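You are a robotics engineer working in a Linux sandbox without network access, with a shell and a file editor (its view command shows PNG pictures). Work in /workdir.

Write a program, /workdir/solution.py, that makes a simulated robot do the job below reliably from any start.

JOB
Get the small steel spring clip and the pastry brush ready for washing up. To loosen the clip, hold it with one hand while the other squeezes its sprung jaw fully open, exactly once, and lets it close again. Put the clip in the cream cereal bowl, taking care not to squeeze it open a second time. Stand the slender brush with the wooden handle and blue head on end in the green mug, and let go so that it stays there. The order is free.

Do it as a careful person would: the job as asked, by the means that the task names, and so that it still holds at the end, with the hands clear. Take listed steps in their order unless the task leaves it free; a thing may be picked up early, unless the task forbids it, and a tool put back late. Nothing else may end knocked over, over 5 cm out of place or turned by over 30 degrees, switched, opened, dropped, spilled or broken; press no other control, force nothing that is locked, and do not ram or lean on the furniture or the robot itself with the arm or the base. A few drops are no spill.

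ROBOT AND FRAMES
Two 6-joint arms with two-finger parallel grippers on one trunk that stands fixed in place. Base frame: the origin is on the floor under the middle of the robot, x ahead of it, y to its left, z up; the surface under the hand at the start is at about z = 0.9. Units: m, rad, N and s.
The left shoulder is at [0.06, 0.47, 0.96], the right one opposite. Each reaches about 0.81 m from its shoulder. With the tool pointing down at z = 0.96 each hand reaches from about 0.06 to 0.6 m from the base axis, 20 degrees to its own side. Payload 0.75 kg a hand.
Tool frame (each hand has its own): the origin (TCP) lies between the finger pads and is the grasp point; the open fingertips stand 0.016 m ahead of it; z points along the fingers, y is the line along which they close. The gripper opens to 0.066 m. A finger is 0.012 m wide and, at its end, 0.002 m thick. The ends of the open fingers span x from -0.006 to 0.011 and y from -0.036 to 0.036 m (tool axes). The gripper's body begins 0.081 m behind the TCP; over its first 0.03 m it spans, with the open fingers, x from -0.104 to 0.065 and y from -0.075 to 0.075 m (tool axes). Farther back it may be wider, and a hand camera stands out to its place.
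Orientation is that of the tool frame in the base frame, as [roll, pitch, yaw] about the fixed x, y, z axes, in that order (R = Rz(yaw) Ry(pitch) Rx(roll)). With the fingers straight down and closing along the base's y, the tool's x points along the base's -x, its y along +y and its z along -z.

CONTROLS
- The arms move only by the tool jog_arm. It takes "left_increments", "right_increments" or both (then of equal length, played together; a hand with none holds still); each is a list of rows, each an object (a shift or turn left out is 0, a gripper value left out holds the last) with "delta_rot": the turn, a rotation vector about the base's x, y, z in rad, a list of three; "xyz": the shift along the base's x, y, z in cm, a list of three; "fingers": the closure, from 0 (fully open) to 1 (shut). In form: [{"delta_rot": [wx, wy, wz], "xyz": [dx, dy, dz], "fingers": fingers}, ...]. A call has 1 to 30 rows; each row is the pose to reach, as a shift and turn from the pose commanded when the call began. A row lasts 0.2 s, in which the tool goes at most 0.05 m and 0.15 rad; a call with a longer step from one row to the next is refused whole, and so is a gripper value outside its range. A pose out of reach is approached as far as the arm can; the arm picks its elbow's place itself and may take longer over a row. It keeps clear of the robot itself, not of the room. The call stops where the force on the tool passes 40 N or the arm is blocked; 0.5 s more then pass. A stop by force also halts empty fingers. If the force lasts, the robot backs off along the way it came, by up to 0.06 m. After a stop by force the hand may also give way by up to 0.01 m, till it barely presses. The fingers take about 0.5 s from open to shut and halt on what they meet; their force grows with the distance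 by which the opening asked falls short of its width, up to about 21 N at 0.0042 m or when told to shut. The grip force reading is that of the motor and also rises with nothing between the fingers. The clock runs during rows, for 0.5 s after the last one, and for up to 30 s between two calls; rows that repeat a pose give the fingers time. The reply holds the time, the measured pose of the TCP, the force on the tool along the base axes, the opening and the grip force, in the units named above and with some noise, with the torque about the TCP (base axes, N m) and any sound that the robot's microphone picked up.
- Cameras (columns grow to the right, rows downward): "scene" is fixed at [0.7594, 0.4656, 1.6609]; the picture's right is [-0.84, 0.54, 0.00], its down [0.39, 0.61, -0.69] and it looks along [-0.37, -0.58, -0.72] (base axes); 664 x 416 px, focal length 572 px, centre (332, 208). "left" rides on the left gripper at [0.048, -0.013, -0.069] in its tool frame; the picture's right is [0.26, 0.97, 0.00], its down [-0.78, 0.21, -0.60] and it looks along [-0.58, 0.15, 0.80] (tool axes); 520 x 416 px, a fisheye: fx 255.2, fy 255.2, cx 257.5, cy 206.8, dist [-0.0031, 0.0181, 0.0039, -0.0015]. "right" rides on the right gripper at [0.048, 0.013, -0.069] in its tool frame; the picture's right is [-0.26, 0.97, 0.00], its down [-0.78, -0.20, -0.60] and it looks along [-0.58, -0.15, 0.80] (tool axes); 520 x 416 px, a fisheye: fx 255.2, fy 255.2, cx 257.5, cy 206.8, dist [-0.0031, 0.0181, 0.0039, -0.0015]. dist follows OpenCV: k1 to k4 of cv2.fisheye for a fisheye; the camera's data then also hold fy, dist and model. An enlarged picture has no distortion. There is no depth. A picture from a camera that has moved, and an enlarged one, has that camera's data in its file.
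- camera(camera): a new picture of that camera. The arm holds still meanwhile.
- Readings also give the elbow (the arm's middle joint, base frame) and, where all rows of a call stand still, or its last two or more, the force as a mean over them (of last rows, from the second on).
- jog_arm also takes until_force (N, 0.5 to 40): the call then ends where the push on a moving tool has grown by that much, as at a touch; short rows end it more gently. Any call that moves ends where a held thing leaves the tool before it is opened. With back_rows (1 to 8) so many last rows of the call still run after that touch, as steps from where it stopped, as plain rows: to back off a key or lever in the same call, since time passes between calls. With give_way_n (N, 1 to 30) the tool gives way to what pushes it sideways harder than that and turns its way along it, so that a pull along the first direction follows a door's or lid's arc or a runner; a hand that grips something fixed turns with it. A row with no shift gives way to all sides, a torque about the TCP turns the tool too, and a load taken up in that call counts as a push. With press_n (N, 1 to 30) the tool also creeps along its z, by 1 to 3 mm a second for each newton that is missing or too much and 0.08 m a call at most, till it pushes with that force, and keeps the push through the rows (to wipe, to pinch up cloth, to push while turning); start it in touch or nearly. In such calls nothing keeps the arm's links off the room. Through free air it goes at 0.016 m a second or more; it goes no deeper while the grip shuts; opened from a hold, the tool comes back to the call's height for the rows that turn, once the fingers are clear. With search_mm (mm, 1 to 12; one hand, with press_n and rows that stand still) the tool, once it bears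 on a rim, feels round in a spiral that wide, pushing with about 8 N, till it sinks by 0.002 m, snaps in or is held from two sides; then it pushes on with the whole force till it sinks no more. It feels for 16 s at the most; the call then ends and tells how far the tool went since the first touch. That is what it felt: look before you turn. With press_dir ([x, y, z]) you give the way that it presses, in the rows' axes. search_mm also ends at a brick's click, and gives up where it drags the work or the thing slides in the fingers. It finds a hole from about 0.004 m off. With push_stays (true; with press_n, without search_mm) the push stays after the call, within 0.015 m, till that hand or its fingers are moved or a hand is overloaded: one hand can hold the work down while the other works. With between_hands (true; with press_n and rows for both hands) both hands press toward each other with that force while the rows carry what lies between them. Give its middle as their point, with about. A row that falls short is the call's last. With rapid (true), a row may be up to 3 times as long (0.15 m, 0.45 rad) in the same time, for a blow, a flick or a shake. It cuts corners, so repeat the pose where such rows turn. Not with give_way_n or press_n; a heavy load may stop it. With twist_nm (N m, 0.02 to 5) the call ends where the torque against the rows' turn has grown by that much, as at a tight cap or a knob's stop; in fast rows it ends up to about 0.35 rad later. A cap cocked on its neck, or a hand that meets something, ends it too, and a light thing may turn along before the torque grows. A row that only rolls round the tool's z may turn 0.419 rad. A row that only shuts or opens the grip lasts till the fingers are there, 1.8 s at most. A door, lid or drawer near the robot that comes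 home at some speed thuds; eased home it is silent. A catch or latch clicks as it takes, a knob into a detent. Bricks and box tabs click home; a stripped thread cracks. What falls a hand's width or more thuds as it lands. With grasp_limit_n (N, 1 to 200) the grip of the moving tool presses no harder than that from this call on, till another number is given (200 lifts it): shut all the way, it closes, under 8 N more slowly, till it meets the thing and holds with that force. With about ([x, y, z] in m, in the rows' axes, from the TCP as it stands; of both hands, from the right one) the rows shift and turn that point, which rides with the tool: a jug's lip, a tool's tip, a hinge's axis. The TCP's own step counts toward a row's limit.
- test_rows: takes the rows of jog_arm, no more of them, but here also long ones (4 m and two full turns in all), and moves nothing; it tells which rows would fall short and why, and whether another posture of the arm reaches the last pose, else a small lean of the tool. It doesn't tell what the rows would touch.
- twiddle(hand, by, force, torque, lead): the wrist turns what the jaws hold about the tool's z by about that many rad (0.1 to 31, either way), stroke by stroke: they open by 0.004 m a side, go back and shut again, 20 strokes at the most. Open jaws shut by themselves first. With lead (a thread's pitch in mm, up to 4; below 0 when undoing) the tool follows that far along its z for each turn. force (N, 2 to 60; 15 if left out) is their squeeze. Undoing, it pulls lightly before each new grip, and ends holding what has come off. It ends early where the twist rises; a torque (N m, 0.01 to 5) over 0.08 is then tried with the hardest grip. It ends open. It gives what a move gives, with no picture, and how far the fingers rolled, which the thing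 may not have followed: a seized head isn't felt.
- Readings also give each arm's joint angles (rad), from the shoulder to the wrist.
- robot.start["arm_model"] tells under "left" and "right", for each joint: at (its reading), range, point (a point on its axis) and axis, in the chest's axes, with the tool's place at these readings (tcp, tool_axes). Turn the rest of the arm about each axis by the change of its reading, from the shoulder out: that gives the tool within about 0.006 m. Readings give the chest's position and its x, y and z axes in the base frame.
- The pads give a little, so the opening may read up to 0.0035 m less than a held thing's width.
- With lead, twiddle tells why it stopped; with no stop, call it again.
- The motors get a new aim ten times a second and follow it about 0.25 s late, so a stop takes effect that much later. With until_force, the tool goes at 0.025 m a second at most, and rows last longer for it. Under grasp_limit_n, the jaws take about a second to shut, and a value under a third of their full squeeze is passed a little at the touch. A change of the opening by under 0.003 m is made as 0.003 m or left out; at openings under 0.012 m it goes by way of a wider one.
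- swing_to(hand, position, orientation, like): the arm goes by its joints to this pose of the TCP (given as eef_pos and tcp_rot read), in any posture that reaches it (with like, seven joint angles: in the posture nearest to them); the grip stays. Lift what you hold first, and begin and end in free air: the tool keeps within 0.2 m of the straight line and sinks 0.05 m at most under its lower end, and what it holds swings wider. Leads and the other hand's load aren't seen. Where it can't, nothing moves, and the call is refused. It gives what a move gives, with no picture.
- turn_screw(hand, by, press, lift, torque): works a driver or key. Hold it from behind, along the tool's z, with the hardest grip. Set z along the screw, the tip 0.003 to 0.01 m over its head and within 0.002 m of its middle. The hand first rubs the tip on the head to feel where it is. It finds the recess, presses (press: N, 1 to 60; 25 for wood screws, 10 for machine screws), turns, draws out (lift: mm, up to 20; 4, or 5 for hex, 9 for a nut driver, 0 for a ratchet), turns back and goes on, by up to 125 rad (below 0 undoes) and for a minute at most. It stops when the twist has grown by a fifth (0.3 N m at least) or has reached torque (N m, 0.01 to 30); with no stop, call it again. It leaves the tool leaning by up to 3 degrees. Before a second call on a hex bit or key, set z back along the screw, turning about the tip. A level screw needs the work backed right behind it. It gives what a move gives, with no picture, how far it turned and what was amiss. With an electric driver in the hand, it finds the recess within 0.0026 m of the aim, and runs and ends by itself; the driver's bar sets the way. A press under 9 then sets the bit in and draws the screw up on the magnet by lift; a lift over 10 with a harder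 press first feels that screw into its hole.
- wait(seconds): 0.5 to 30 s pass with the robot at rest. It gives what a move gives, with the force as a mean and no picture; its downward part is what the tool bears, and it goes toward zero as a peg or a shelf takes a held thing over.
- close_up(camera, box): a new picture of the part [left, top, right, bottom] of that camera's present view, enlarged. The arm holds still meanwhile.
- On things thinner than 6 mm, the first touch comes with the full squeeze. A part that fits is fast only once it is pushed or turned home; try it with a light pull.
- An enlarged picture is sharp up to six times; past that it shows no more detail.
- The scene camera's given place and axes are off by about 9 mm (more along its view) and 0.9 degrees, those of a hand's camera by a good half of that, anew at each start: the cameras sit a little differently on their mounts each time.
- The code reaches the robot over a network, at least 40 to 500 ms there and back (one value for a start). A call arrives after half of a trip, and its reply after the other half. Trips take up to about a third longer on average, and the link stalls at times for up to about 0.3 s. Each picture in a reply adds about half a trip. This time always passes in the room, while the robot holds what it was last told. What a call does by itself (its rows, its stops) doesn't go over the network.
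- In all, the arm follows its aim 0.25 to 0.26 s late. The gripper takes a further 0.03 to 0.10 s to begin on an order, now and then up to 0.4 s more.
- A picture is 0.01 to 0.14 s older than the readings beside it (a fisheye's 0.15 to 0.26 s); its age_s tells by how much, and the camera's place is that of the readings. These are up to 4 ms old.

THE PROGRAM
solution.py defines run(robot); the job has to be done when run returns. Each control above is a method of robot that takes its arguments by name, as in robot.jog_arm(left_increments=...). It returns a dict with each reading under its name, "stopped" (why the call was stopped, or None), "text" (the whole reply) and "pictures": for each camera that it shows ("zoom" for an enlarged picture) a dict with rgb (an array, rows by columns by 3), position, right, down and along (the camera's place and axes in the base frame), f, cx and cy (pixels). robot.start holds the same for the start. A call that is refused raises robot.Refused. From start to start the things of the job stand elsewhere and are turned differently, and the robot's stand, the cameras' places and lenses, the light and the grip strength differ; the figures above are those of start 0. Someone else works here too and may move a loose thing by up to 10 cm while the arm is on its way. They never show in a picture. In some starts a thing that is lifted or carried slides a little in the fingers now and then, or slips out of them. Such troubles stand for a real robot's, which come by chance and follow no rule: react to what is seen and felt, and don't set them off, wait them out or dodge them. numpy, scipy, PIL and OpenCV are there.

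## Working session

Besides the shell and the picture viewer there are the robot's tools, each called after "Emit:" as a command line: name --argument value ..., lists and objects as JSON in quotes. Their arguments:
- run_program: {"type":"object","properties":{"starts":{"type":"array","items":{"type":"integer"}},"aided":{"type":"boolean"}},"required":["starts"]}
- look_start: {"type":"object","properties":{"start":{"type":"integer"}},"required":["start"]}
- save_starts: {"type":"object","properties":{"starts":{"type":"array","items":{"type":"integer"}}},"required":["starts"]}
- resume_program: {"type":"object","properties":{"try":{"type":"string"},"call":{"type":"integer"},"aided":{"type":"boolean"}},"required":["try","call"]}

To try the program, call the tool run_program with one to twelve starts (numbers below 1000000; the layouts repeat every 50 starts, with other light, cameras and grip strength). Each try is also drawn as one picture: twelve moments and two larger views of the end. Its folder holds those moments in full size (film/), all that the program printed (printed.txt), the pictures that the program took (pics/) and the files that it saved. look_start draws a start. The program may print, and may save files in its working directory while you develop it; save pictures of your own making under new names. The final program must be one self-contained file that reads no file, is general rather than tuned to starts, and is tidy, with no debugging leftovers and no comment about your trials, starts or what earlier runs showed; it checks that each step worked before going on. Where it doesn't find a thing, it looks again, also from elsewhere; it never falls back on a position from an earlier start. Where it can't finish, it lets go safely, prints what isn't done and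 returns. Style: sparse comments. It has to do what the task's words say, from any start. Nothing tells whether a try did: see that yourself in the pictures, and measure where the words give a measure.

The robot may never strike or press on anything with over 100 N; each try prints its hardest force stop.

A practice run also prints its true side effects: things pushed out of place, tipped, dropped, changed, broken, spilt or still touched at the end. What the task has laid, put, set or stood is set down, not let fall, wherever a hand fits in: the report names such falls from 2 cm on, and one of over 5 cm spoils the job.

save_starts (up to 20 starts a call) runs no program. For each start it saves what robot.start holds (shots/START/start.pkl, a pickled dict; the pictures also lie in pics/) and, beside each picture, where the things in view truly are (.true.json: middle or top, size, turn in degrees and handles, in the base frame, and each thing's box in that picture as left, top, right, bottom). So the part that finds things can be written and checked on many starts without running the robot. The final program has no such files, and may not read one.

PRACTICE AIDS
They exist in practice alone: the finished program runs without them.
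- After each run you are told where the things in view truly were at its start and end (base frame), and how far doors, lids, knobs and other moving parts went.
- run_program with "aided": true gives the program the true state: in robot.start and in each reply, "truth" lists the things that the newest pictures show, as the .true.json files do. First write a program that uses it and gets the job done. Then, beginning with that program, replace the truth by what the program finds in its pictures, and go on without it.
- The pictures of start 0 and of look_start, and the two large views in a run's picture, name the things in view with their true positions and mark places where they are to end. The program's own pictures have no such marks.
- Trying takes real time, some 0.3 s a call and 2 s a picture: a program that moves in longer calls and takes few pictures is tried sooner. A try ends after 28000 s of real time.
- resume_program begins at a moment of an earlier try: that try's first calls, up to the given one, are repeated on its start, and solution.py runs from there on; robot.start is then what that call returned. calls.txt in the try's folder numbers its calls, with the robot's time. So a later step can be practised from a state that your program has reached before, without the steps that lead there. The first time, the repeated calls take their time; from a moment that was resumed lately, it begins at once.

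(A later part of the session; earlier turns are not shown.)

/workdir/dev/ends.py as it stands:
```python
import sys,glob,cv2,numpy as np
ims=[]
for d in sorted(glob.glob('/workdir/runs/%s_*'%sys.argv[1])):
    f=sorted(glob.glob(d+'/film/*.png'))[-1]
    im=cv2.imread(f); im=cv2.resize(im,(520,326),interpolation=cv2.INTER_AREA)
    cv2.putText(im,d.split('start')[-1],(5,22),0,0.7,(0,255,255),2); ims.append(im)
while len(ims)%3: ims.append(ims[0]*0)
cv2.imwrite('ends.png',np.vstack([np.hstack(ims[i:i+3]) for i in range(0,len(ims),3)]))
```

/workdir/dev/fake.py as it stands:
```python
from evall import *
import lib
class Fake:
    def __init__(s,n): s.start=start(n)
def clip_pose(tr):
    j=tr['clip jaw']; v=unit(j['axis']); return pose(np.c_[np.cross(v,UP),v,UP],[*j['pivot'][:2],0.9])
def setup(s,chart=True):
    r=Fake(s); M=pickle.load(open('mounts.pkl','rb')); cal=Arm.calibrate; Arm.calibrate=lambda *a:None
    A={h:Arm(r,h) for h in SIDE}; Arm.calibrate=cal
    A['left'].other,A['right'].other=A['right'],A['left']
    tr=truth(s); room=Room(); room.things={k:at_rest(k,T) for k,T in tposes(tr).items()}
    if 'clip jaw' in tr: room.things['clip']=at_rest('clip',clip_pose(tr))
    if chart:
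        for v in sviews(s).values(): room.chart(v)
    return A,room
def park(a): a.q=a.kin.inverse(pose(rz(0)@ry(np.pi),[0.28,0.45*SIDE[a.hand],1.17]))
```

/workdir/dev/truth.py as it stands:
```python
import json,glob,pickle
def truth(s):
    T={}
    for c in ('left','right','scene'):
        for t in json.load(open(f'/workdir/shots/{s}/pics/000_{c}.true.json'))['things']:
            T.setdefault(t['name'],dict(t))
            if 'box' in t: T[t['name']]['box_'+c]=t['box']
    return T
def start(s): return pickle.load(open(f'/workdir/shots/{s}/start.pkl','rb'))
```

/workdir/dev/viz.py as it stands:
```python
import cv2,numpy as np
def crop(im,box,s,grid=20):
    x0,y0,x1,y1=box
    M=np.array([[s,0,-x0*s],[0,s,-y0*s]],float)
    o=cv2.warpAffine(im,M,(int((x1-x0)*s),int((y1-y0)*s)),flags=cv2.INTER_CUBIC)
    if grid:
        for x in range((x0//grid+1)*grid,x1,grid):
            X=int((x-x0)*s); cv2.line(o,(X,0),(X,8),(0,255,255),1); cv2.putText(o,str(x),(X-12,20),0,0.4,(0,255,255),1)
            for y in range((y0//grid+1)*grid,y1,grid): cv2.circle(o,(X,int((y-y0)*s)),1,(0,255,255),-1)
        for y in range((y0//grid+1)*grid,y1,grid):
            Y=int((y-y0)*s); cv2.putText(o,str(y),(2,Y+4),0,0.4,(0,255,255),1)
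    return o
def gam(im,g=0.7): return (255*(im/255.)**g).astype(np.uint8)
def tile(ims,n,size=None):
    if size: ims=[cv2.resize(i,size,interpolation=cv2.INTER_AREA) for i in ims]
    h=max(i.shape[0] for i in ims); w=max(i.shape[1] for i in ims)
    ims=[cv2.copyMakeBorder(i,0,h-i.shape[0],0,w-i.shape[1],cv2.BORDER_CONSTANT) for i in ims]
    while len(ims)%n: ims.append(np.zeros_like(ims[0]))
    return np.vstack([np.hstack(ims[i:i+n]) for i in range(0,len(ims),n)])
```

```bash
cd /workdir; sed -n 1420,1888p solution.py
```

```text
    # ---- moving about

    def travel(self, arm, T):
        arm.withdraw()
        goal = None if T is None else arm.kin.inverse(T, 0)
        if goal is None:
            raise Setback("the %s arm cannot reach its next pose" % arm.hand)
        arm.move(lambda: route(self.room, arm, goal), 0.7 if arm.load else 1.0)

    def park(self, arm):
        T = pose(ry(np.pi), [0.28, 0.45 * SIDE[arm.hand], 1.17])
        if gap(arm.tool, T)[0] > 0.03:
            self.travel(arm, T)

    def face(self, arm, *view):
        self.travel(arm, plan_view(arm, *view))
        if not arm.load:
            arm.release(OPENING)

    # ---- looking

    def solids(self, view):
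        lifted = self.witness or any(arm.load == "brush" for arm in self.arms)
        found = {name: SOLIDS[name].locate(view, self.things.get(name)) for name in (WALLS if lifted else SOLIDS)}
        return {name: T for name, (T, _) in found.items() if T is not None}

    def take_in(self, view, found):
        """Notes where things stand. A hand's view from afar is inexact, and only counts if it brings news."""
        for name, T in found.items():
            T, middle = at_rest(name, view.grounded(T)), SOLIDS[name].bounds.mean(0)
            far = 0.0 if view.tool is None else np.linalg.norm(apply(T, middle) - view.tool[:3, 3])
            offset = apply(T - self.things[name], middle) if name in self.things else None
            if offset is None or far < 0.22 or np.linalg.norm(offset) > 0.15 * far:
                self.things[name] = T
            if offset is not None:
                self.offsets.append(offset * [1, 1, 0])

    def first_look(self):
        """Takes in the counter from three sides; what the hands see corrects the scene camera's place."""
        view = self.scene.look()
        self.take_in(view, self.solids(view))
        for lookout in LOOKOUTS[1::-1]:
            self.attempt(self.survey, lookout)
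        if len(self.offsets) > 2:
            view.camera = self.scene.lens.camera = shifted(view.camera, 0.7 * np.median(self.offsets, 0))
        self.take_in(view, self.solids(view))
        self.room.chart(view)

    def survey(self, lookout=None):
        """Takes in the counter with the scene camera, or with a hand that looks at a place."""
        eye = self.scene
        if lookout:
            eye = self.holder() or self.arms[int(lookout[1] < 0)]
            self.park(eye.other)
            self.face(eye, ring(0.1, TABLE, np.arange(6)) + [*lookout[:2], 0], 0.36, 0.95, lookout[2])
        view = eye.look()
        found = self.solids(view)
        correction = eye.level(view, found) if lookout else np.eye(4)
        self.take_in(view, {name: correction @ T for name, T in found.items()})
        self.room.chart(view)
        return eye, view

    def search(self, name, lookout):
        eye, view = self.survey(lookout)
        found = []
        for place in tangles(view)[:5] if name == "clip" else []:
            close = eye.zoom(place, 0.075)
            T, score = find_clip(close)
            if score > CLIP_LIKELY:
                T = at_rest("clip", close.grounded(T))
                hemmed = 1 - self.room.read(self.room.bare, apply(T, CLIP_MIDDLE) + ring(0.06, 0, np.arange(19))).mean()
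                vain = sum(gap(T, miss)[0] < 0.06 for miss in self.missed["clip"])
                found.append((T, score - 0.1 * hemmed - 0.06 * vain))
            if best_of(found)[1] > CLIP_SURE:
                break
        if best_of(found)[1] > CLIP_LIKELY:
            self.things["clip"] = best_of(found)[0]

    def need(self, name):
        """Looks from one place after another until it is known where a thing is."""
        for lookout in [None] + [(*miss[:2, 3], 0.0) for miss in self.missed[name][-1:]] + LOOKOUTS:
            if name in self.things:
                break
            if lookout in LOOKOUTS and self.holder():
                self.lay(self.holder(), self.arms)
            self.attempt(self.search, name, lookout)
        if name not in self.things:
            self.patience -= 5
            raise Setback("the %s is nowhere to be seen" % name)
        self.room.refresh()

    def update(self, name, seen):
        """Notes a close sighting; returns how far the thing is from where it was taken to be."""
        expected = self.things.pop(name)
        if seen is None:
            self.missed[name].append(expected)
            raise Setback("the %s is not where it was" % name)
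        self.things[name] = at_rest(name, seen)
        points = BODIES[name][:, :3] if name in BODIES else np.zeros((1, 3))
        return np.linalg.norm(apply(self.things[name], points) - apply(expected, points), axis=1).max()

    def sight(self, arm, name, afresh=False):
        if name in SOLIDS:
            view = arm.look()
            T, _ = SOLIDS[name].locate(view, self.things[name])
            return self.update(name, T)
        view = arm.zoom(apply(self.things[name], CLIP_CORNERS), 0.035 if afresh else 0.01)
        T, score = find_clip(view) if afresh else track_clip(view, self.things[name], 0.009, 0.1, UP)
        return self.update(name, T if score > CLIP_LIKELY else None)

    def check_grip(self, arm):
        """Sees how the load sits in the fingers; returns how far it has slid."""
        body, before = BODIES[arm.load][:, :3], arm.grip
        view = arm.zoom(apply(arm.tool @ before, body), 0.015) if arm.load == "clip" else arm.look()
        view.camera = arm.mount
        track, least = (track_held_clip, CLIP_LIKELY) if arm.load == "clip" else (track_held_brush, BRUSH_LIKELY)
        T, score = track(view, before)
        if score > least:
            arm.grip = between(before, T, 0.6 if gap(before, T)[1] < 0.14 else 1.0)
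        return np.linalg.norm(apply(arm.grip - before, body), axis=1).max()

    # ---- taking and laying down

    def take(self, name, plan, takers):
        """Picks a thing up as the next step needs it, else in any way that lets it be moved."""
        for arms, makeshift, limit in ((takers, False, 3.0), (self.arms, True, np.inf)):
            T, cost, arm = min((plan(self.room, arm, makeshift) + (arm,) for arm in arms), key=lambda found: found[1])
            if cost < limit:
                return self.pick(arm, name, inv(T) @ self.things[name])
        self.missed[name].append(self.things.pop(name))
        raise Setback("no hand can get at the %s" % name)

    def pick(self, arm, name, grip):
        self.park(arm.other)
        self.travel(arm, hover(arm, self.things[name] @ inv(grip), spare=0.35))
        arm.release(OPENING)
        view = arm.look()
        self.take_in(view, {other: T for other, T in self.solids(view).items() if other != name})
        for height, tolerance in ((0.04, 0.06), (0.014, 0.02), (0.0, 0.014)):
            moved = self.sight(arm, name, afresh=arm.way_out is None)
            T = self.things[name] @ inv(grip)
            if moved > tolerance or grasp_cost(self.room, arm, name, T, 0.2) == np.inf:
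                raise Setback("the %s lies otherwise than expected" % name)
            above = hover(arm, T, spare=0.1)
            if arm.way_out is None:
                arm.go(above)
                arm.set_width(GAPE[name])
            arm.way_out = above
            if height:
                arm.go(between(T, above, height / (above - T)[2, 3]), 0.3, 0.002 + height / 20)
        if grip_height(name, self.things[name]) < 0.02:
            arm.touch_down(T)
        else:
            arm.go(T, 0.25, 0.002)
        arm.set_width(0.0)
        if not 0.006 < arm.width < 0.027:
            arm.release(GAPE[name])
            raise Setback("the fingers missed the %s" % name)
        lying = self.things.pop(name)
        arm.load, arm.grip, arm.mishaps = name, seated(name, inv(arm.tool) @ lying), 0
        arm.floor = apply(lying, GRIPS[name])[2] - grip_height(name, lying)
        arm.withdraw()

    def lower(self, arm, T, height):
        if T is None:
            raise Setback("there is no free place on the counter")
        self.park(arm.other)
        self.travel(arm, hover(arm, T))
        arm.way_out = arm.tool
        arm.go(shifted(T, height * UP), 0.3, 0.003)

    def lay(self, arm, takers=()):
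        name, T = arm.load, plan_lay(self.room, arm, arm.load, arm.grip, takers)
        self.lower(arm, T, 0.015)
        arm.touch_down(shifted(T, 0.002 * UP))
        self.things[name], self.witness = at_rest(name, arm.tool @ arm.grip), None
        arm.release(GAPE[name])
        arm.withdraw()

    def empty(self, arm):
        """Opens shut fingers just above the counter, since a wire may still be caught between them."""
        grip = inv(grasp_pose("clip", np.eye(4), 0.0))
        self.lower(arm, plan_lay(self.room, arm, "clip", grip, self.arms), 0.03)
        arm.release(GAPE["clip"])
        arm.withdraw()

    def reaching(self, name, reach):
        """The arms that get to a vessel; the nearer one in any case."""
        distances = [np.linalg.norm(self.things[name][:3, 3] - arm.kin.shoulder) for arm in self.arms]
        return [arm for arm, d in zip(self.arms, distances) if d <= max(reach, min(distances))]

    # ---- the clip

    def clip_step(self):
        self.need("bowl")
        arm, takers = self.holder(), self.reaching("bowl", 0.77)
        if arm is None:
            self.in_bowl = self.squeezed and "clip" not in self.things and self.clip_in_bowl()
            if not self.in_bowl:
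                self.need("clip")
                self.take("clip", plan_clip_grasp, takers)
            return
        self.park(arm.other)
        self.check_grip(arm)
        plan = plan_drop(self.room, arm, arm.grip)[0] if self.squeezed else plan_meeting(self.room, arm)
        if plan is None:
            self.lay(arm, takers)
        elif self.squeezed:
            self.put_in_bowl(arm, plan)
        else:
            self.squeeze(arm.other, self.meet(arm, *plan), plan[1])

    def meet(self, holder, clip, side):
        """Brings the other hand's fingers around lever and stem; returns the clip's pose as that hand sees it."""
        arm, (ready, width) = holder.other, pinch(0, side, 0.002)
        self.travel(holder, clip @ inv(holder.grip))
        self.check_grip(holder)
        if pinch_room(holder.grip, side) < 0:
            raise Setback("the clip has slid in the fingers")
        clip = holder.tool @ holder.grip
        arm.release(OPENING)
        self.travel(arm, behind(clip @ ready, 0.07))
        for distance, doubt in ((0.035, 0.033), (0.0, 0.009), (0.0, 0.006)):
            view = arm.zoom(apply(clip, CLIP_CORNERS), doubt + 0.003)
            seen, score = track_clip(view, clip, doubt, 0.2, clip[:3, 1], 0.015, upto=0.04)
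            if seen is not None:
                hide_fingers(view, seen @ inv(holder.grip), holder.width)
                seen, score = polish_clip(view, seen, clip_wire(0.0015), 0.008, depth=0.12)
            if score < CLIP_SURE - 0.03 * holder.mishaps:
                raise Setback("the %s hand does not see the clip" % arm.hand)
            clip = seen
            if arm.way_out is None:
                arm.set_width(width + 0.014)
                arm.go(behind(clip @ ready, 0.06))
            arm.way_out = behind(clip @ ready, 0.075)
            arm.go(behind(clip @ ready, distance), 0.3, 0.002)
        return clip

    def squeeze(self, arm, clip, side):
        """Opens the jaw and lets it close, with no halt in the first half of its travel, where it could bounce."""
        def work(goal, widths):
            """Hand and fingers go in step, from where the fingers are to this sixth of the travel."""
            now = np.argmin(np.abs(widths - arm.width))
            steps = list(range(goal, now, 1 if goal < now else -1))[::-1] or [goal]
            path = [arm.kin.inverse(clip @ poses[step], -0.3) for step in steps]
            arm.follow([arm.q if q is None else q for q in path], 0.3, list(widths[steps]))

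        def opened():
            view = arm.zoom(apply(clip, CLIP_CORNERS), 0.008)
            return track_jaw(view, clip)[1]

        poses, spans = map(np.array, zip(*[pinch(step / 6, side) for step in range(7)]))
        closing, opening = spans - 0.002, np.r_[spans[0] + 0.014, spans[1:]]
        try:
            work(4, closing)
            if opened() < 0.1:
                raise Setback("the fingers missed the lever")
            work(5, closing)
            work(6, closing)
            seen = opened()
            arm.set_width(0.0)
            self.squeezed = seen > 0.9 or 0.0105 < arm.width < 0.018 or opened() > 0.9
        finally:
            work(4, opening)
            work(0, opening)
            arm.release(opening[0])
        arm.withdraw()
        if not self.squeezed:
            raise Setback("the jaw did not open fully")

    def put_in_bowl(self, arm, T):
        above = hover(arm, T, placed(arm.grip, BODIES["clip"]), 0.4)
        bowl = self.things["bowl"][:3, 3]
        self.travel(arm, above)
        for share, tolerance in ((0.5, 0.04), (1.0, 0.015)):
            if self.sight(arm, "bowl") > tolerance:
                raise Setback("the bowl stands otherwise than expected")
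            if self.check_grip(arm) > 0.008:
                raise Setback("the clip has slid in the fingers")
            shift = self.things["bowl"][:3, 3] - bowl
            if arm.line(shifted(above, shift), shifted(T, shift)) is None:
                raise Setback("the bowl is farther than expected")
            if arm.way_out is None:
                arm.go(shifted(above, shift))
            arm.way_out = shifted(above, shift)
            arm.go(shifted(between(above, T, share), shift), 0.3, 0.005 * share, 2)
        arm.release(0.026)
        arm.withdraw()

    def clip_in_bowl(self):
        arm = min(self.arms, key=lambda arm: gap(arm.tool, self.things["bowl"])[0])
        self.park(arm.other)
        for swing in (0.0, 0.7, -0.7):
            inside = apply(self.things["bowl"], ring(0.055, 0.025, np.arange(6)))
            self.face(arm, inside, 0.24, 1.1, swing)
            self.sight(arm, "bowl")
            view = arm.zoom(inside, 0.015)
            T, score = find_clip(view, self.things["bowl"][2, 3] + 0.012)
            if score > CLIP_LIKELY - 0.06 and np.linalg.norm(apply(T, CLIP_MIDDLE) - inside.mean(0)) < 0.06:
                return True
        return False

    # ---- the brush

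    def brush_step(self):
        self.need("mug")
        arm = self.holder()
        if arm is None:
            self.in_mug = self.witness is not None and self.brush_in_mug(self.witness)
            if not self.in_mug:
                self.need("brush")
                self.take("brush", plan_brush_grasp, self.arms)
            return
        self.check_grip(arm)
        stance = plan_stand(self.room, arm, arm.grip)
        if stance is None:
            self.lay(arm, self.reaching("mug", 0.0))
        else:
            self.stand_in_mug(arm, stance)

    def close_mug(self, eye):
        view = eye.zoom(apply(self.things["mug"], SOLIDS["mug"].bounds), 0.06 if eye is self.scene else 0.03)
        T, _ = SOLIDS["mug"].locate(view, self.things["mug"])
        return None if T is None else at_rest("mug", T)

    def hanging(self, eye, arm, slide):
        """One camera's sight of the held brush, which may have turned in the fingers:
        its pose from the mug, the line of sight and the score."""
        mug, solid = self.close_mug(eye), SOLIDS["brush"]
        if mug is None:
            return None, None, 0.0
        expected = mug @ inv(self.things["mug"]) @ arm.tool @ arm.grip
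        view = eye.zoom(apply(expected, solid.bounds), 0.03 + 0.05 * slide)
        turns = [rot(b * view.camera[:3, 2]) @ expected[:3, :3] @ ry(a)
                 for a in np.linspace(-slide, slide, 2 * int(slide / 0.07) + 1) for b in (-0.04, 0, 0.04)]
        T, score = solid.search(view, turns, apply(expected, GRIPS["brush"]), 0.04, 0.015, 0.02, GRIPS["brush"])
        hand = through(arm.tool[:3, :3], apply(arm.grip, GRIPS["brush"]), apply(T, GRIPS["brush"]))
        hide_fingers(view, hand, arm.width)
        T, score = best_of([(T, score), solid.fit(view, T, 0.01)])
        return inv(mug) @ T, unit(T[:3, 3] - view.camera[:3, 3]), score

    def watch(self, arm):
        """Brings the brush's grip and the mug's place into line with what the other hand and the scene camera see."""
        def adopt(seen):
            self.things["mug"] = pose(p=apply(arm.tool @ arm.grip - seen, GRIPS["brush"]))
            arm.grip = inv(arm.tool) @ self.things["mug"] @ seen

        before, (seen, ray, score) = (self.things["mug"], arm.grip), self.hanging(arm.other, arm, 0.6)
        if score > 0.25:
            adopt(seen)
            second, other_ray, other_score = self.hanging(self.scene, arm, 0.15)
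            if other_score > BRUSH_LIKELY:
                across, miss = np.cross(ray, other_ray), np.cross((second - seen)[:3, 3], other_ray)
                further = across @ miss / (across @ across + 0.15)
                if np.linalg.norm(miss - further * across) < 0.008 and abs(further) < 0.025:
                    return adopt(shifted(seen, further * ray))
        if score < BRUSH_LIKELY:
            self.things["mug"], arm.grip = before
            raise Setback("the %s hand does not see the brush" % arm.other.hand)

    def face_mug(self, eye, swing, postures=()):
        column = np.concatenate([ring(0.035, z, np.arange(6)) for z in np.arange(0, 0.34, 0.04)])
        self.face(eye, apply(self.things["mug"], column), 0.28, 0.35, -swing * SIDE[eye.hand], postures)

    def stand_in_mug(self, arm, stance):
        def aim(height):
            return stand_pose(self.room, arm, arm.grip, *stance, height)

        eye = arm.other
        postures = [arm.kin.inverse(T, 0) for T in (aim(OVER_MUG), aim(MUG_FLOOR), behind(aim(MUG_FLOOR), 0.07))]
        self.park(eye)
        self.witness = eye
        self.travel(arm, aim(OVER_MUG + 0.015))
        self.face_mug(eye, RANDOM.uniform(0.3, 0.8), postures)
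        view = eye.look()
        eye.level(view, self.solids(view))
        for _ in range(5):
            if self.sight(eye, "mug") > 0.05:
                raise Setback("the mug stands otherwise than expected")
            sighted = self.things["mug"]
            self.watch(arm)
            if gap(arm.tool, aim(OVER_MUG - 0.008))[0] < 0.007 and gap(arm.tool, aim(0))[1] < 0.08:
                break
            arm.go(aim(OVER_MUG - 0.008), 0.3, 0.003)
        else:
            raise Setback("the brush does not come to rest over the mug")
        arm.way_out = aim(OVER_MUG - 0.008)
        arm.go(aim(OVER_MUG - 0.018), 0.3, 0.003, 1)
        arm.go(aim(MUG_FLOOR), 0.3)
        self.things["mug"] = sighted
        if self.sight(eye, "mug") > 0.02:
            raise Setback("the mug has moved")
        self.things["brush"] = arm.tool @ arm.grip
        arm.release(0.045)
        arm.way_out = behind(arm.tool, 0.07)
        self.park(arm)

    def handle_in_mug(self, eye):
        """The pose of the brush, if this camera sees its handle rise out of the mug."""
        mug = self.close_mug(eye)
        if mug is None:
            return None
        view = eye.zoom(apply(mug, box([-0.07, -0.07, 0.07], [0.07, 0.07, 0.2])), 0.03)
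        below_rim = np.concatenate([ring(r, z, np.arange(0, 6.2, 0.4)) for r, z in ((0.055, -0.05), MUG[-1])])
        hide(view, apply(mug, below_rim), 0)
        leans = np.array([rz(a) @ ry(lean) for a in np.arange(0, 6.2, 0.2) for lean in (0.25, 0.4, 0.55)])
        T, score = best_of(SOLIDS["brush"].search(view, leans @ rz(spin) @ ry(np.pi / 2), apply(mug, 0.037 * UP),
                                                  0.02, 0.015, 0.06) for spin in (0.0, 0.5, -0.5, 1.1, -1.1))
        return shifted(T, (self.things["mug"] - T)[:3, 3]) if score > 0.55 and gap(T, mug)[0] < 0.12 else None

    def brush_in_mug(self, eye):
        """Takes two sightings, since from one side a brush behind the mug can look the same."""
        self.park(eye.other)
        seen = [self.handle_in_mug(self.scene)]
        for swing in (None, 0.1, 0.9, 0.45):
            if swing:
                self.face_mug(eye, swing)
            seen = [T for T in seen + [self.handle_in_mug(eye)] if T is not None]
            if seen:
                self.things["brush"] = seen[-1]
            if len(seen) > 1:
                return True
        self.witness = None
        self.things.pop("brush", None)
        return False

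    # ---- the whole

    def attempt(self, step, *arguments):
        try:
            step(*arguments)
            return True
        except Exception as trouble:  # a refused call or a failed fit must not leave a thing in the air either
            print("Setback: %s." % trouble)
            return False

    def persist(self, step, done):
        self.patience = 24
        while not done() and self.patience > 0:
            self.patience -= 1
            if not self.attempt(step):
                for arm in sorted(self.arms, key=lambda arm: bool(arm.load)):
                    self.attempt(arm.withdraw)
                    arm.mishaps += 1
                    if arm.load and arm.mishaps > 4:
                        self.attempt(self.check_grip, arm)
                        self.attempt(self.lay, arm, self.arms)
                    if not arm.load and arm.width < SHUT:
                        self.attempt(self.empty, arm)
        for _ in range(3):
            if self.holder():
                self.attempt(self.lay, self.holder())

    def run(self):
        self.first_look()
        self.persist(self.clip_step, lambda: self.in_bowl)
        if not self.holder():
            self.persist(self.brush_step, lambda: self.in_mug)
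        for arm in self.arms:
            self.attempt(self.park, arm)
        parts = {"squeezing the clip": self.squeezed, "the clip in the bowl": self.in_bowl,
                 "the brush in the mug": self.in_mug}
        missing = [part for part, done in parts.items() if not done]
        print("Not done: %s." % ", ".join(missing) if missing else "Done.")


def run(robot):
    Job(robot).run()
```

```bash
cd /workdir/dev && python ends.py 025; awk '{printf "%s:%s:%s ", $1,$2,substr($4,1,5)}' ../runs/025_start5636/calls.txt | fold -w 200
```

```text
1:3.5:camer 2:7.1:jog_a 3:11.0:jog_a 4:11.1:camer 5:14.4:jog_a 6:18.3:jog_a 7:18.5:camer 8:19.4:camer 9:19.8:close 10:27.8:jog_a 11:28.0:camer 12:29.0:close 13:33.8:jog_a 14:35.5:jog_a 15:38.7:jog_a 1
6:38.9:close 17:43.9:jog_a 18:45.7:jog_a 19:47.4:jog_a 20:47.6:close 21:52.0:jog_a 22:53.7:jog_a 23:54.8:jog_a 24:56.4:jog_a 25:60.5:jog_a 26:60.7:close 27:80.8:jog_a 28:85.0:jog_a 29:85.1:close 30:96
.7:jog_a 31:96.8:close 32:101.3:jog_a 33:103.8:jog_a 34:106.2:jog_a 35:107.8:jog_a 36:108.0:close 37:114.3:jog_a 38:116.0:jog_a 39:116.2:close 40:122.0:jog_a 41:125.5:jog_a 42:125.7:close 43:129.2:jog
_a 44:131.1:jog_a 45:131.3:close 46:134.6:jog_a 47:136.8:jog_a 48:139.9:jog_a 49:142.9:jog_a 50:147.7:jog_a 51:147.9:close 52:165.9:jog_a 53:166.0:camer 54:166.3:close 55:175.1:jog_a 56:178.5:jog_a 57
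:178.7:camer 58:179.5:close 59:190.2:jog_a 60:192.5:jog_a 61:197.4:jog_a 62:200.8:jog_a 63:203.6:jog_a 64:203.8:camer 65:204.1:close 66:231.5:jog_a 67:231.7:camer 68:232.6:camer 69:234.5:jog_a 70:236.
2:jog_a 71:239.7:jog_a 72:239.9:camer 73:242.5:jog_a 74:242.6:camer 75:244.9:jog_a 76:246.6:jog_a 77:248.4:jog_a 78:249.5:jog_a 79:251.1:jog_a 80:255.4:jog_a 81:257.3:jog_a 82:257.4:camer 83:272.7:jog
_a 84:276.8:jog_a 85:278.5:jog_a 86:280.2:jog_a 87:282.2:jog_a 88:283.9:jog_a 89:285.6:jog_a 90:287.4:jog_a 91:288.5:jog_a 92:291.4:jog_a 93:295.7:jog_a 94:297.5:jog_a 95:315.3:jog_a 96:317.6:jog_a 97
:317.8:camer 98:318.8:camer 99:320.8:jog_a 100:322.4:jog_a 101:325.7:jog_a 102:327.4:jog_a 103:327.5:camer 104:330.0:jog_a 105:330.2:camer 106:332.5:jog_a 107:334.2:jog_a 108:336.0:jog_a 109:337.1:jog
_a 110:338.8:jog_a 111:343.1:jog_a 112:344.8:jog_a 113:345.0:camer 114:359.9:jog_a 115:363.9:jog_a 116:365.8:jog_a 117:367.5:jog_a 118:369.1:jog_a 119:370.8:jog_a 120:371.8:jog_a 121:374.3:jog_a 122:3
78.6:jog_a 123:380.2:jog_a 124:396.6:jog_a 125:398.7:jog_a 126:398.9:camer 127:399.8:camer 128:401.8:jog_a 129:403.4:jog_a 130:406.5:jog_a 131:408.2:jog_a 132:408.4:camer 133:411.1:jog_a 134:411.2:cam
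er 135:413.6:jog_a 136:415.3:jog_a 137:417.0:jog_a 138:418.0:jog_a 139:419.7:jog_a 140:423.8:jog_a 141:423.9:camer 142:437.3:jog_a 143:440.9:jog_a 144:442.6:jog_a 145:444.4:jog_a 146:446.1:jog_a 147:4
47.8:jog_a 148:449.4:jog_a 149:450.4:jog_a 150:453.7:jog_a 151:457.6:jog_a 152:459.5:jog_a 153:474.7:jog_a 154:477.0:jog_a 155:477.1:camer 156:478.0:camer 157:479.9:jog_a 158:481.6:jog_a 159:484.9:jog
_a 160:486.6:jog_a 161:486.7:camer 162:489.2:jog_a 163:489.4:camer 164:491.7:jog_a 165:493.4:jog_a 166:495.0:jog_a 167:496.1:jog_a 168:497.8:jog_a 169:502.1:jog_a 170:503.9:jog_a 171:504.1:camer 172:5
18.5:jog_a 173:524.4:jog_a 174:528.7:jog_a 175:530.6:jog_a 176:532.2:jog_a 177:534.1:jog_a 178:535.2:jog_a 179:538.0:jog_a 180:542.3:jog_a 181:544.4:jog_a 182:558.0:jog_a 183:562.3:jog_a 184:564.4:jog
_a 185:564.5:camer 186:565.6:camer 187:568.3:jog_a 188:569.9:jog_a 189:573.2:jog_a 190:573.3:camer 191:575.9:jog_a 192:576.0:camer 193:578.2:jog_a 194:579.8:jog_a 195:580.9:jog_a 196:582.5:jog_a 197:5
86.0:jog_a 198:602.8:jog_a 199:604.3:jog_a 200:608.0:jog_a 201:609.8:jog_a 202:611.7:jog_a 203:614.1:jog_a 204:617.4:jog_a 205:617.6:camer 206:623.4:jog_a 207:627.2:jog_a 208:629.3:jog_a 209:629.4:cam
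er 210:632.6:jog_a 211:636.1:jog_a 212:638.2:jog_a 213:638.3:camer 214:652.1:jog_a 215:652.2:camer 216:653.1:camer 217:655.2:jog_a 218:656.9:jog_a 219:660.2:jog_a 220:660.4:camer 221:662.8:jog_a 222:6
64.5:jog_a 223:664.6:camer 224:667.1:jog_a 225:668.8:jog_a 226:669.8:jog_a 227:671.5:jog_a 228:674.9:jog_a 229:688.3:jog_a 230:692.0:jog_a 231:694.3:jog_a 232:698.0:jog_a 233:698.1:camer 234:711.9:jog
_a 235:714.1:jog_a 236:714.3:camer 237:715.1:camer 238:717.2:jog_a 239:718.9:jog_a 240:722.0:jog_a 241:722.1:camer 242:724.6:jog_a 243:724.8:camer 244:726.8:jog_a 245:728.5:jog_a 246:729.5:jog_a 247:7
31.2:jog_a 248:734.9:jog_a 249:735.1:camer 250:745.9:jog_a 251:751.4:jog_a 252:751.6:camer 253:752.3:camer 254:752.6:close 255:752.9:close 256:754.2:close 257:754.5:close 258:756.9:jog_a 259:758.7:jog
_a 260:758.9:camer 261:759.2:close 262:759.5:close 263:760.5:close 264:760.9:close 265:763.0:jog_a 266:767.1:jog_a 267:767.3:camer 268:769.5:jog_a 269:772.8:jog_a 270:778.7:jog_a 271:778.9:close 272:7
79.1:close 273:782.9:close 274:783.2:close 275:791.0:jog_a 
```

View /workdir/dev/ends.png

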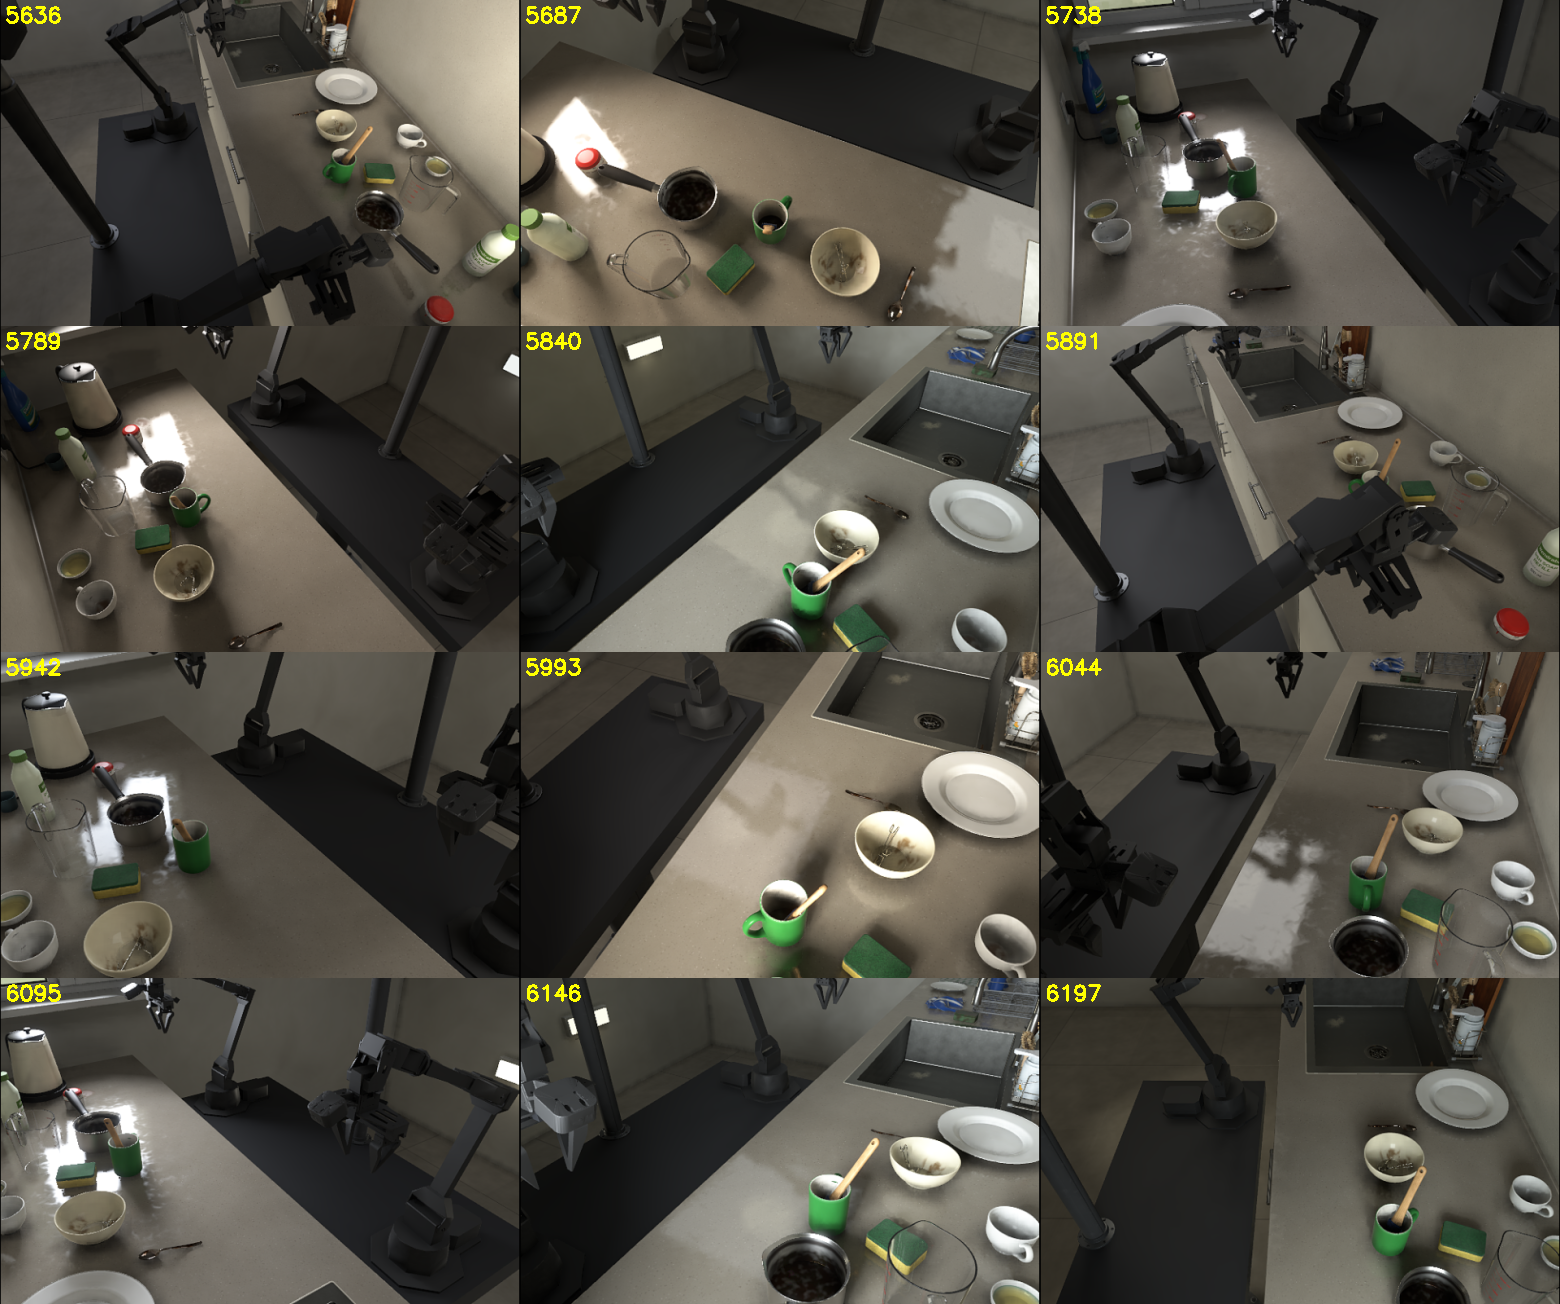

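View /workdir/runs/025_start5636/film.png

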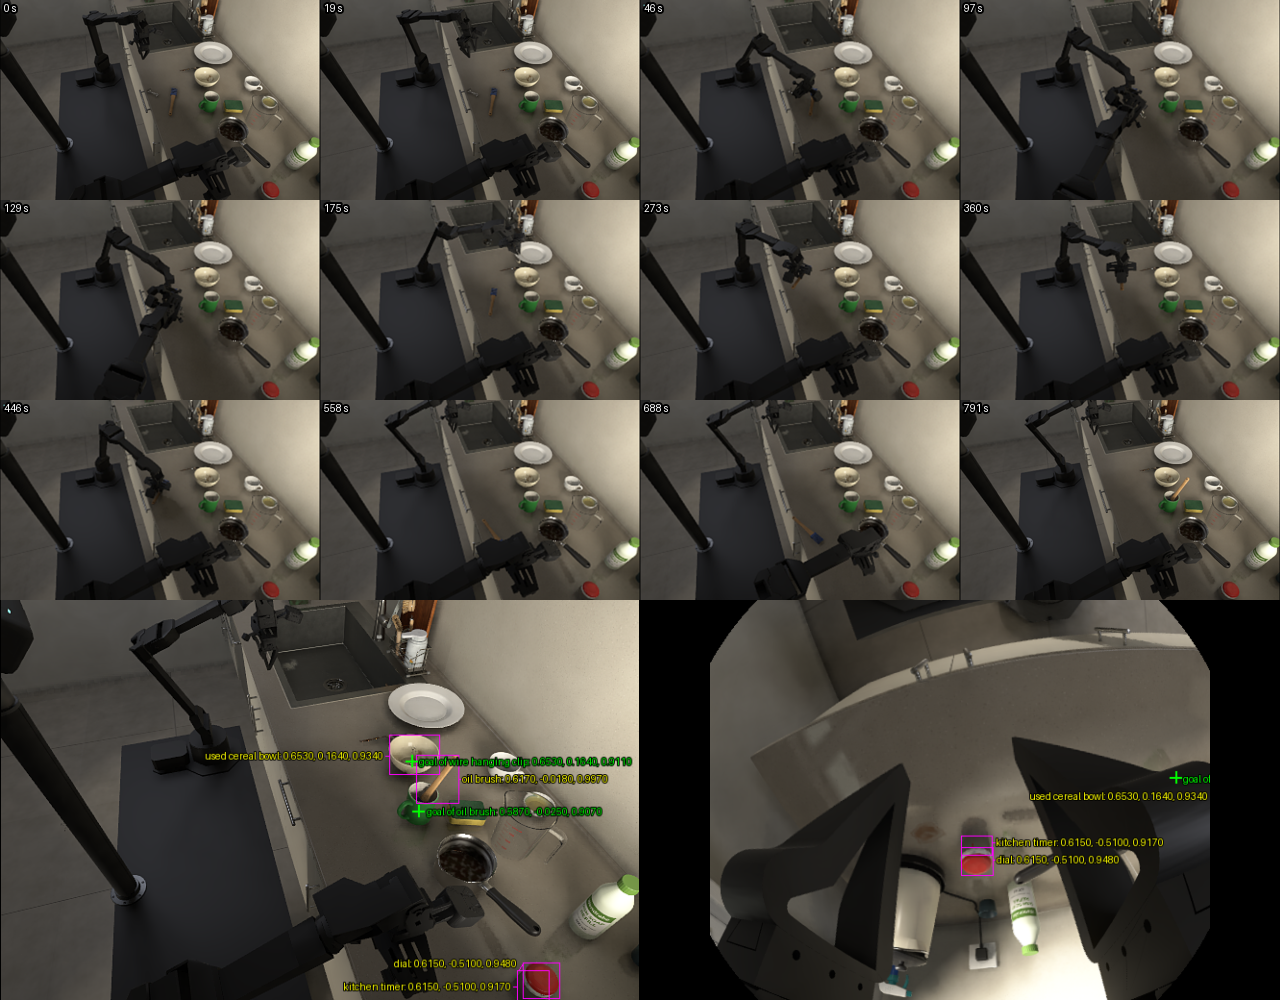

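```bash
cd /workdir/runs/025_start5636/pics; ls *.png | tr '\n' ' '; cd /workdir/dev; cat lib.py | head -60; ls
```

```text
000_left.png 000_right.png 000_scene.png 001_scene.png 005_right.png 009_left.png 010_scene.png 011_zoom.png 014_left.png 015_zoom.png 020_zoom.png 026_zoom.png 034_zoom.png 038_zoom.png 041_zoom.png 047_zoom.png 051_zoom.png 055_zoom.png 059_zoom.png 067_zoom.png 070_left.png 071_zoom.png 075_left.png 076_zoom.png 084_left.png 085_zoom.png 088_left.png 089_left.png 093_left.png 095_left.png 104_left.png 122_left.png 123_left.png 128_left.png 130_left.png 139_left.png 154_left.png 155_left.png 161_left.png 163_left.png 171_left.png 187_left.png 188_left.png 193_left.png 195_left.png 204_left.png 220_right.png 221_right.png 225_right.png 227_right.png 241_scene.png 245_left.png 249_right.png 252_right.png 253_right.png 257_right.png 260_right.png 271_scene.png 274_right.png 275_right.png 279_right.png 281_right.png 288_right.png 291_left.png 292_left.png 293_zoom.png 294_zoom.png 295_zoom.png 296_zoom.png 299_left.png 300_zoom.png 301_zoom.png 302_zoom.png 303_zoom.png 306_left.png 311_zoom.png 312_zoom.png 313_zoom.png 314_zoom.png import glob,pickle,sys,time
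for _f in sorted(glob.glob('/workdir/dev/src/*.py')): exec(compile(open(_f).read(),_f,'exec'))
from viz import crop,gam,tile
from truth import truth,start
np.set_printoptions(precision=2,suppress=True,linewidth=170)
def load(run):
    st,log=pickle.load(open(glob.glob(f'/workdir/runs/{run}/log.pkl')[-1],'rb')); return st,log
def pic(r):
    p=dict(list(r['pictures'].values())[0]); p['rgb']=cv2.imdecode(p['rgb'],-1); return p
def joints(run,h):
    st,log=load(run); K=Kinematics(st['arm_model'][h],np.array(st['chest position'])); Q=lambda r:np.array(r[h+'_joint angles'])[[0,1,3,4,5,6]]
    cmd=K.forward(Q(st)); out=[]
    for i,(n,k,r) in enumerate(log):
        if h+'_increments' in k:
            x=k[h+'_increments'][-1]; cmd=pose(rot(x['delta_rot'])@cmd[:3,:3],cmd[:3,3]+np.array(x['xyz'])/100)
            if r['stopped']: cmd=K.forward(Q(r))
            out.append((i+1,r['time'],len(k[h+'_increments']),K.inverse(cmd,-0.3),Q(r),r))
    return out
def views(run):
    vs,tr=pickle.load(open(f'/workdir/runs/{run}/views.pkl','rb')); out=[]
    for tag,d in vs:
        v=View.__new__(View); v.__dict__.update(d); v._slopes=None; v._tints=None; out.append((tag,v))
    return out,tr
def draw(v,lines,pts=(),col=(0,0,255),im=None):
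    im=gam(v.rgb[:,:,::-1]).copy() if im is None else im
    for L in lines: cv2.polylines(im,[np.clip(v.project(np.array(L))*16,-1e6,1e6).astype(np.int32)],False,col,1,cv2.LINE_AA,4)
    if len(pts):
        for p in np.clip(v.project(np.array(pts)),-1e4,1e4): cv2.circle(im,(int(p[0]*16),int(p[1]*16)),14,col,-1,cv2.LINE_AA,4)
    return im
def clipdraw(v,T,txt='',opened=0):
    im=draw(v,[] if T is None else [apply(T,CLIP_BODY),apply(T,(CLIP_LEVER-COIL)@ry(opened).T+COIL),apply(T,COIL+COIL_TURNS[:30])]); cv2.putText(im,txt,(5,25),0,0.8,(0,255,255),2); return im
_MM={}
def logview(run,c,skew=(0,0,0)):
    st,log=load(run); n,k,r=log[c-1]; h=k['camera']; v=View(pic(r))
    if h!='scene':
        if (run,h) not in _MM: _MM[run,h]=fit_mount(View(st['pictures'][h]),h,0.0659)[0]
        w=[x[2][h+'_gripper_width'] for x in [(0,0,st)]+log[:c] if h+'_gripper_width' in x[2]][-1]
        t=v.camera@inv(MOUNT[h]); v.tool=pose(rot(np.radians(skew))@t[:3,:3],t[:3,3]); v.camera=v.tool@_MM[run,h]; hide_fingers(v,v.tool,w)
    return v,{t['name']:t for t in r.get('truth') or []}
def filepic(run,name):
    import json
    d=f'/workdir/runs/{run}/pics/{name}'; p=json.load(open(d+'.json')); p['rgb']=cv2.imread(d+'.png')[:,:,::-1]; return p
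V.pkl
allv.pkl
allv.py
ba0.py
ba1.py
build.py
cl.py
dr.py
e1.py
ed.py
ends.png
ends.py
err1.pkl
err1.py
err2.py
err3.py
evall.py
evs.py
exp1.py
exp2.py
exp3.py
exp4.py
exp5.py
fake.py
fc.pkl
fc.py
fing.py
fp.py
fr.py
fs.py
harness.py
hc.pkl
hc.py
hc0.py
hd.py
jaw.py
jl.py
lib.py
m0.png
m1.png
mounts.pkl
mt.pkl
mt.py
mt0.py
n.sh
near.pkl
near.py
near2.py
near3.py
o0.txt
o1.txt
ob.py
pd.py
pics.py
show.py
side.py
slip.py
src
src_bak1
src_bak2
src_bak3
src_bak4
src_bak5
sv.pkl
sv.py
sv2.py
t.py
t1.txt
t2.py
t2.txt
t215.py
t215b.py
t3.py
t4.py
t5.py
t6.py
t7.py
tplan.py
tplan2.py
truth.py
v.png
v1.png
v2.png
v_bowl.png
v_brush.png
viz.py
wirefit.py
```

```bash
cd /workdir/dev && cat > m36.py <<'E'
from lib import *
ims=[]
for n in '010_scene 005_right 009_left 088_left 104_left 122_left 139_left 154_left 171_left 187_left 204_left 220_right 227_right 241_scene 260_right 271_scene'.split():
    im=gam(cv2.imread('/workdir/runs/025_start5636/pics/%s.png'%n)); im=cv2.resize(im,(400,320),interpolation=cv2.INTER_AREA); cv2.putText(im,n,(5,22),0,0.7,(0,255,255),2); ims.append(im)
cv2.imwrite('v.png',np.vstack([np.hstack(ims[i:i+4]) for i in range(0,16,4)]))
E
python m36.py; cat truth.py; cat tplan2.py; ls ../shots | tr '\n' ' '
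```

```text
import json,glob,pickle
def truth(s):
    T={}
    for c in ('left','right','scene'):
        for t in json.load(open(f'/workdir/shots/{s}/pics/000_{c}.true.json'))['things']:
            T.setdefault(t['name'],dict(t))
            if 'box' in t: T[t['name']]['box_'+c]=t['box']
    return T
def start(s): return pickle.load(open(f'/workdir/shots/{s}/start.pkl','rb'))
from fake import *
for s in range(int(sys.argv[1]),int(sys.argv[2])):
    A,room=setup(s); 
    for a in A.values(): park(a)
    out='%2d '%s
    if 'mug' not in room.things: print(s,'missing',list(room.things)); continue
    room.things.pop('clip',None); room.refresh()
    C=room.things['brush']; out+='yaw %4d '%np.degrees(heading(C[:3,0]))
    for h,a in A.items():
        t0=time.time(); T,c=plan_brush_grasp(room,a); t1=time.time(); out+='| %s g %.1f (%.1fs) '%(h[0],c,t1-t0)
        if T is None:
            T,c=plan_brush_grasp(room,a,True); out+='any %.1f '%c; continue
        grip=inv(T)@C; out+='head %s st %s'%(grip[:3,0],plan_stand(room,a,grip))
    print(out,flush=True)
0 1 10 11 12 13 14 15 16 17 18 19 2 20 21 22 23 24 25 26 27 28 29 3 30 31 32 33 34 35 36 37 38 39 4 40 41 42 43 44 45 46 47 48 49 5 6 7 8 9 
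```

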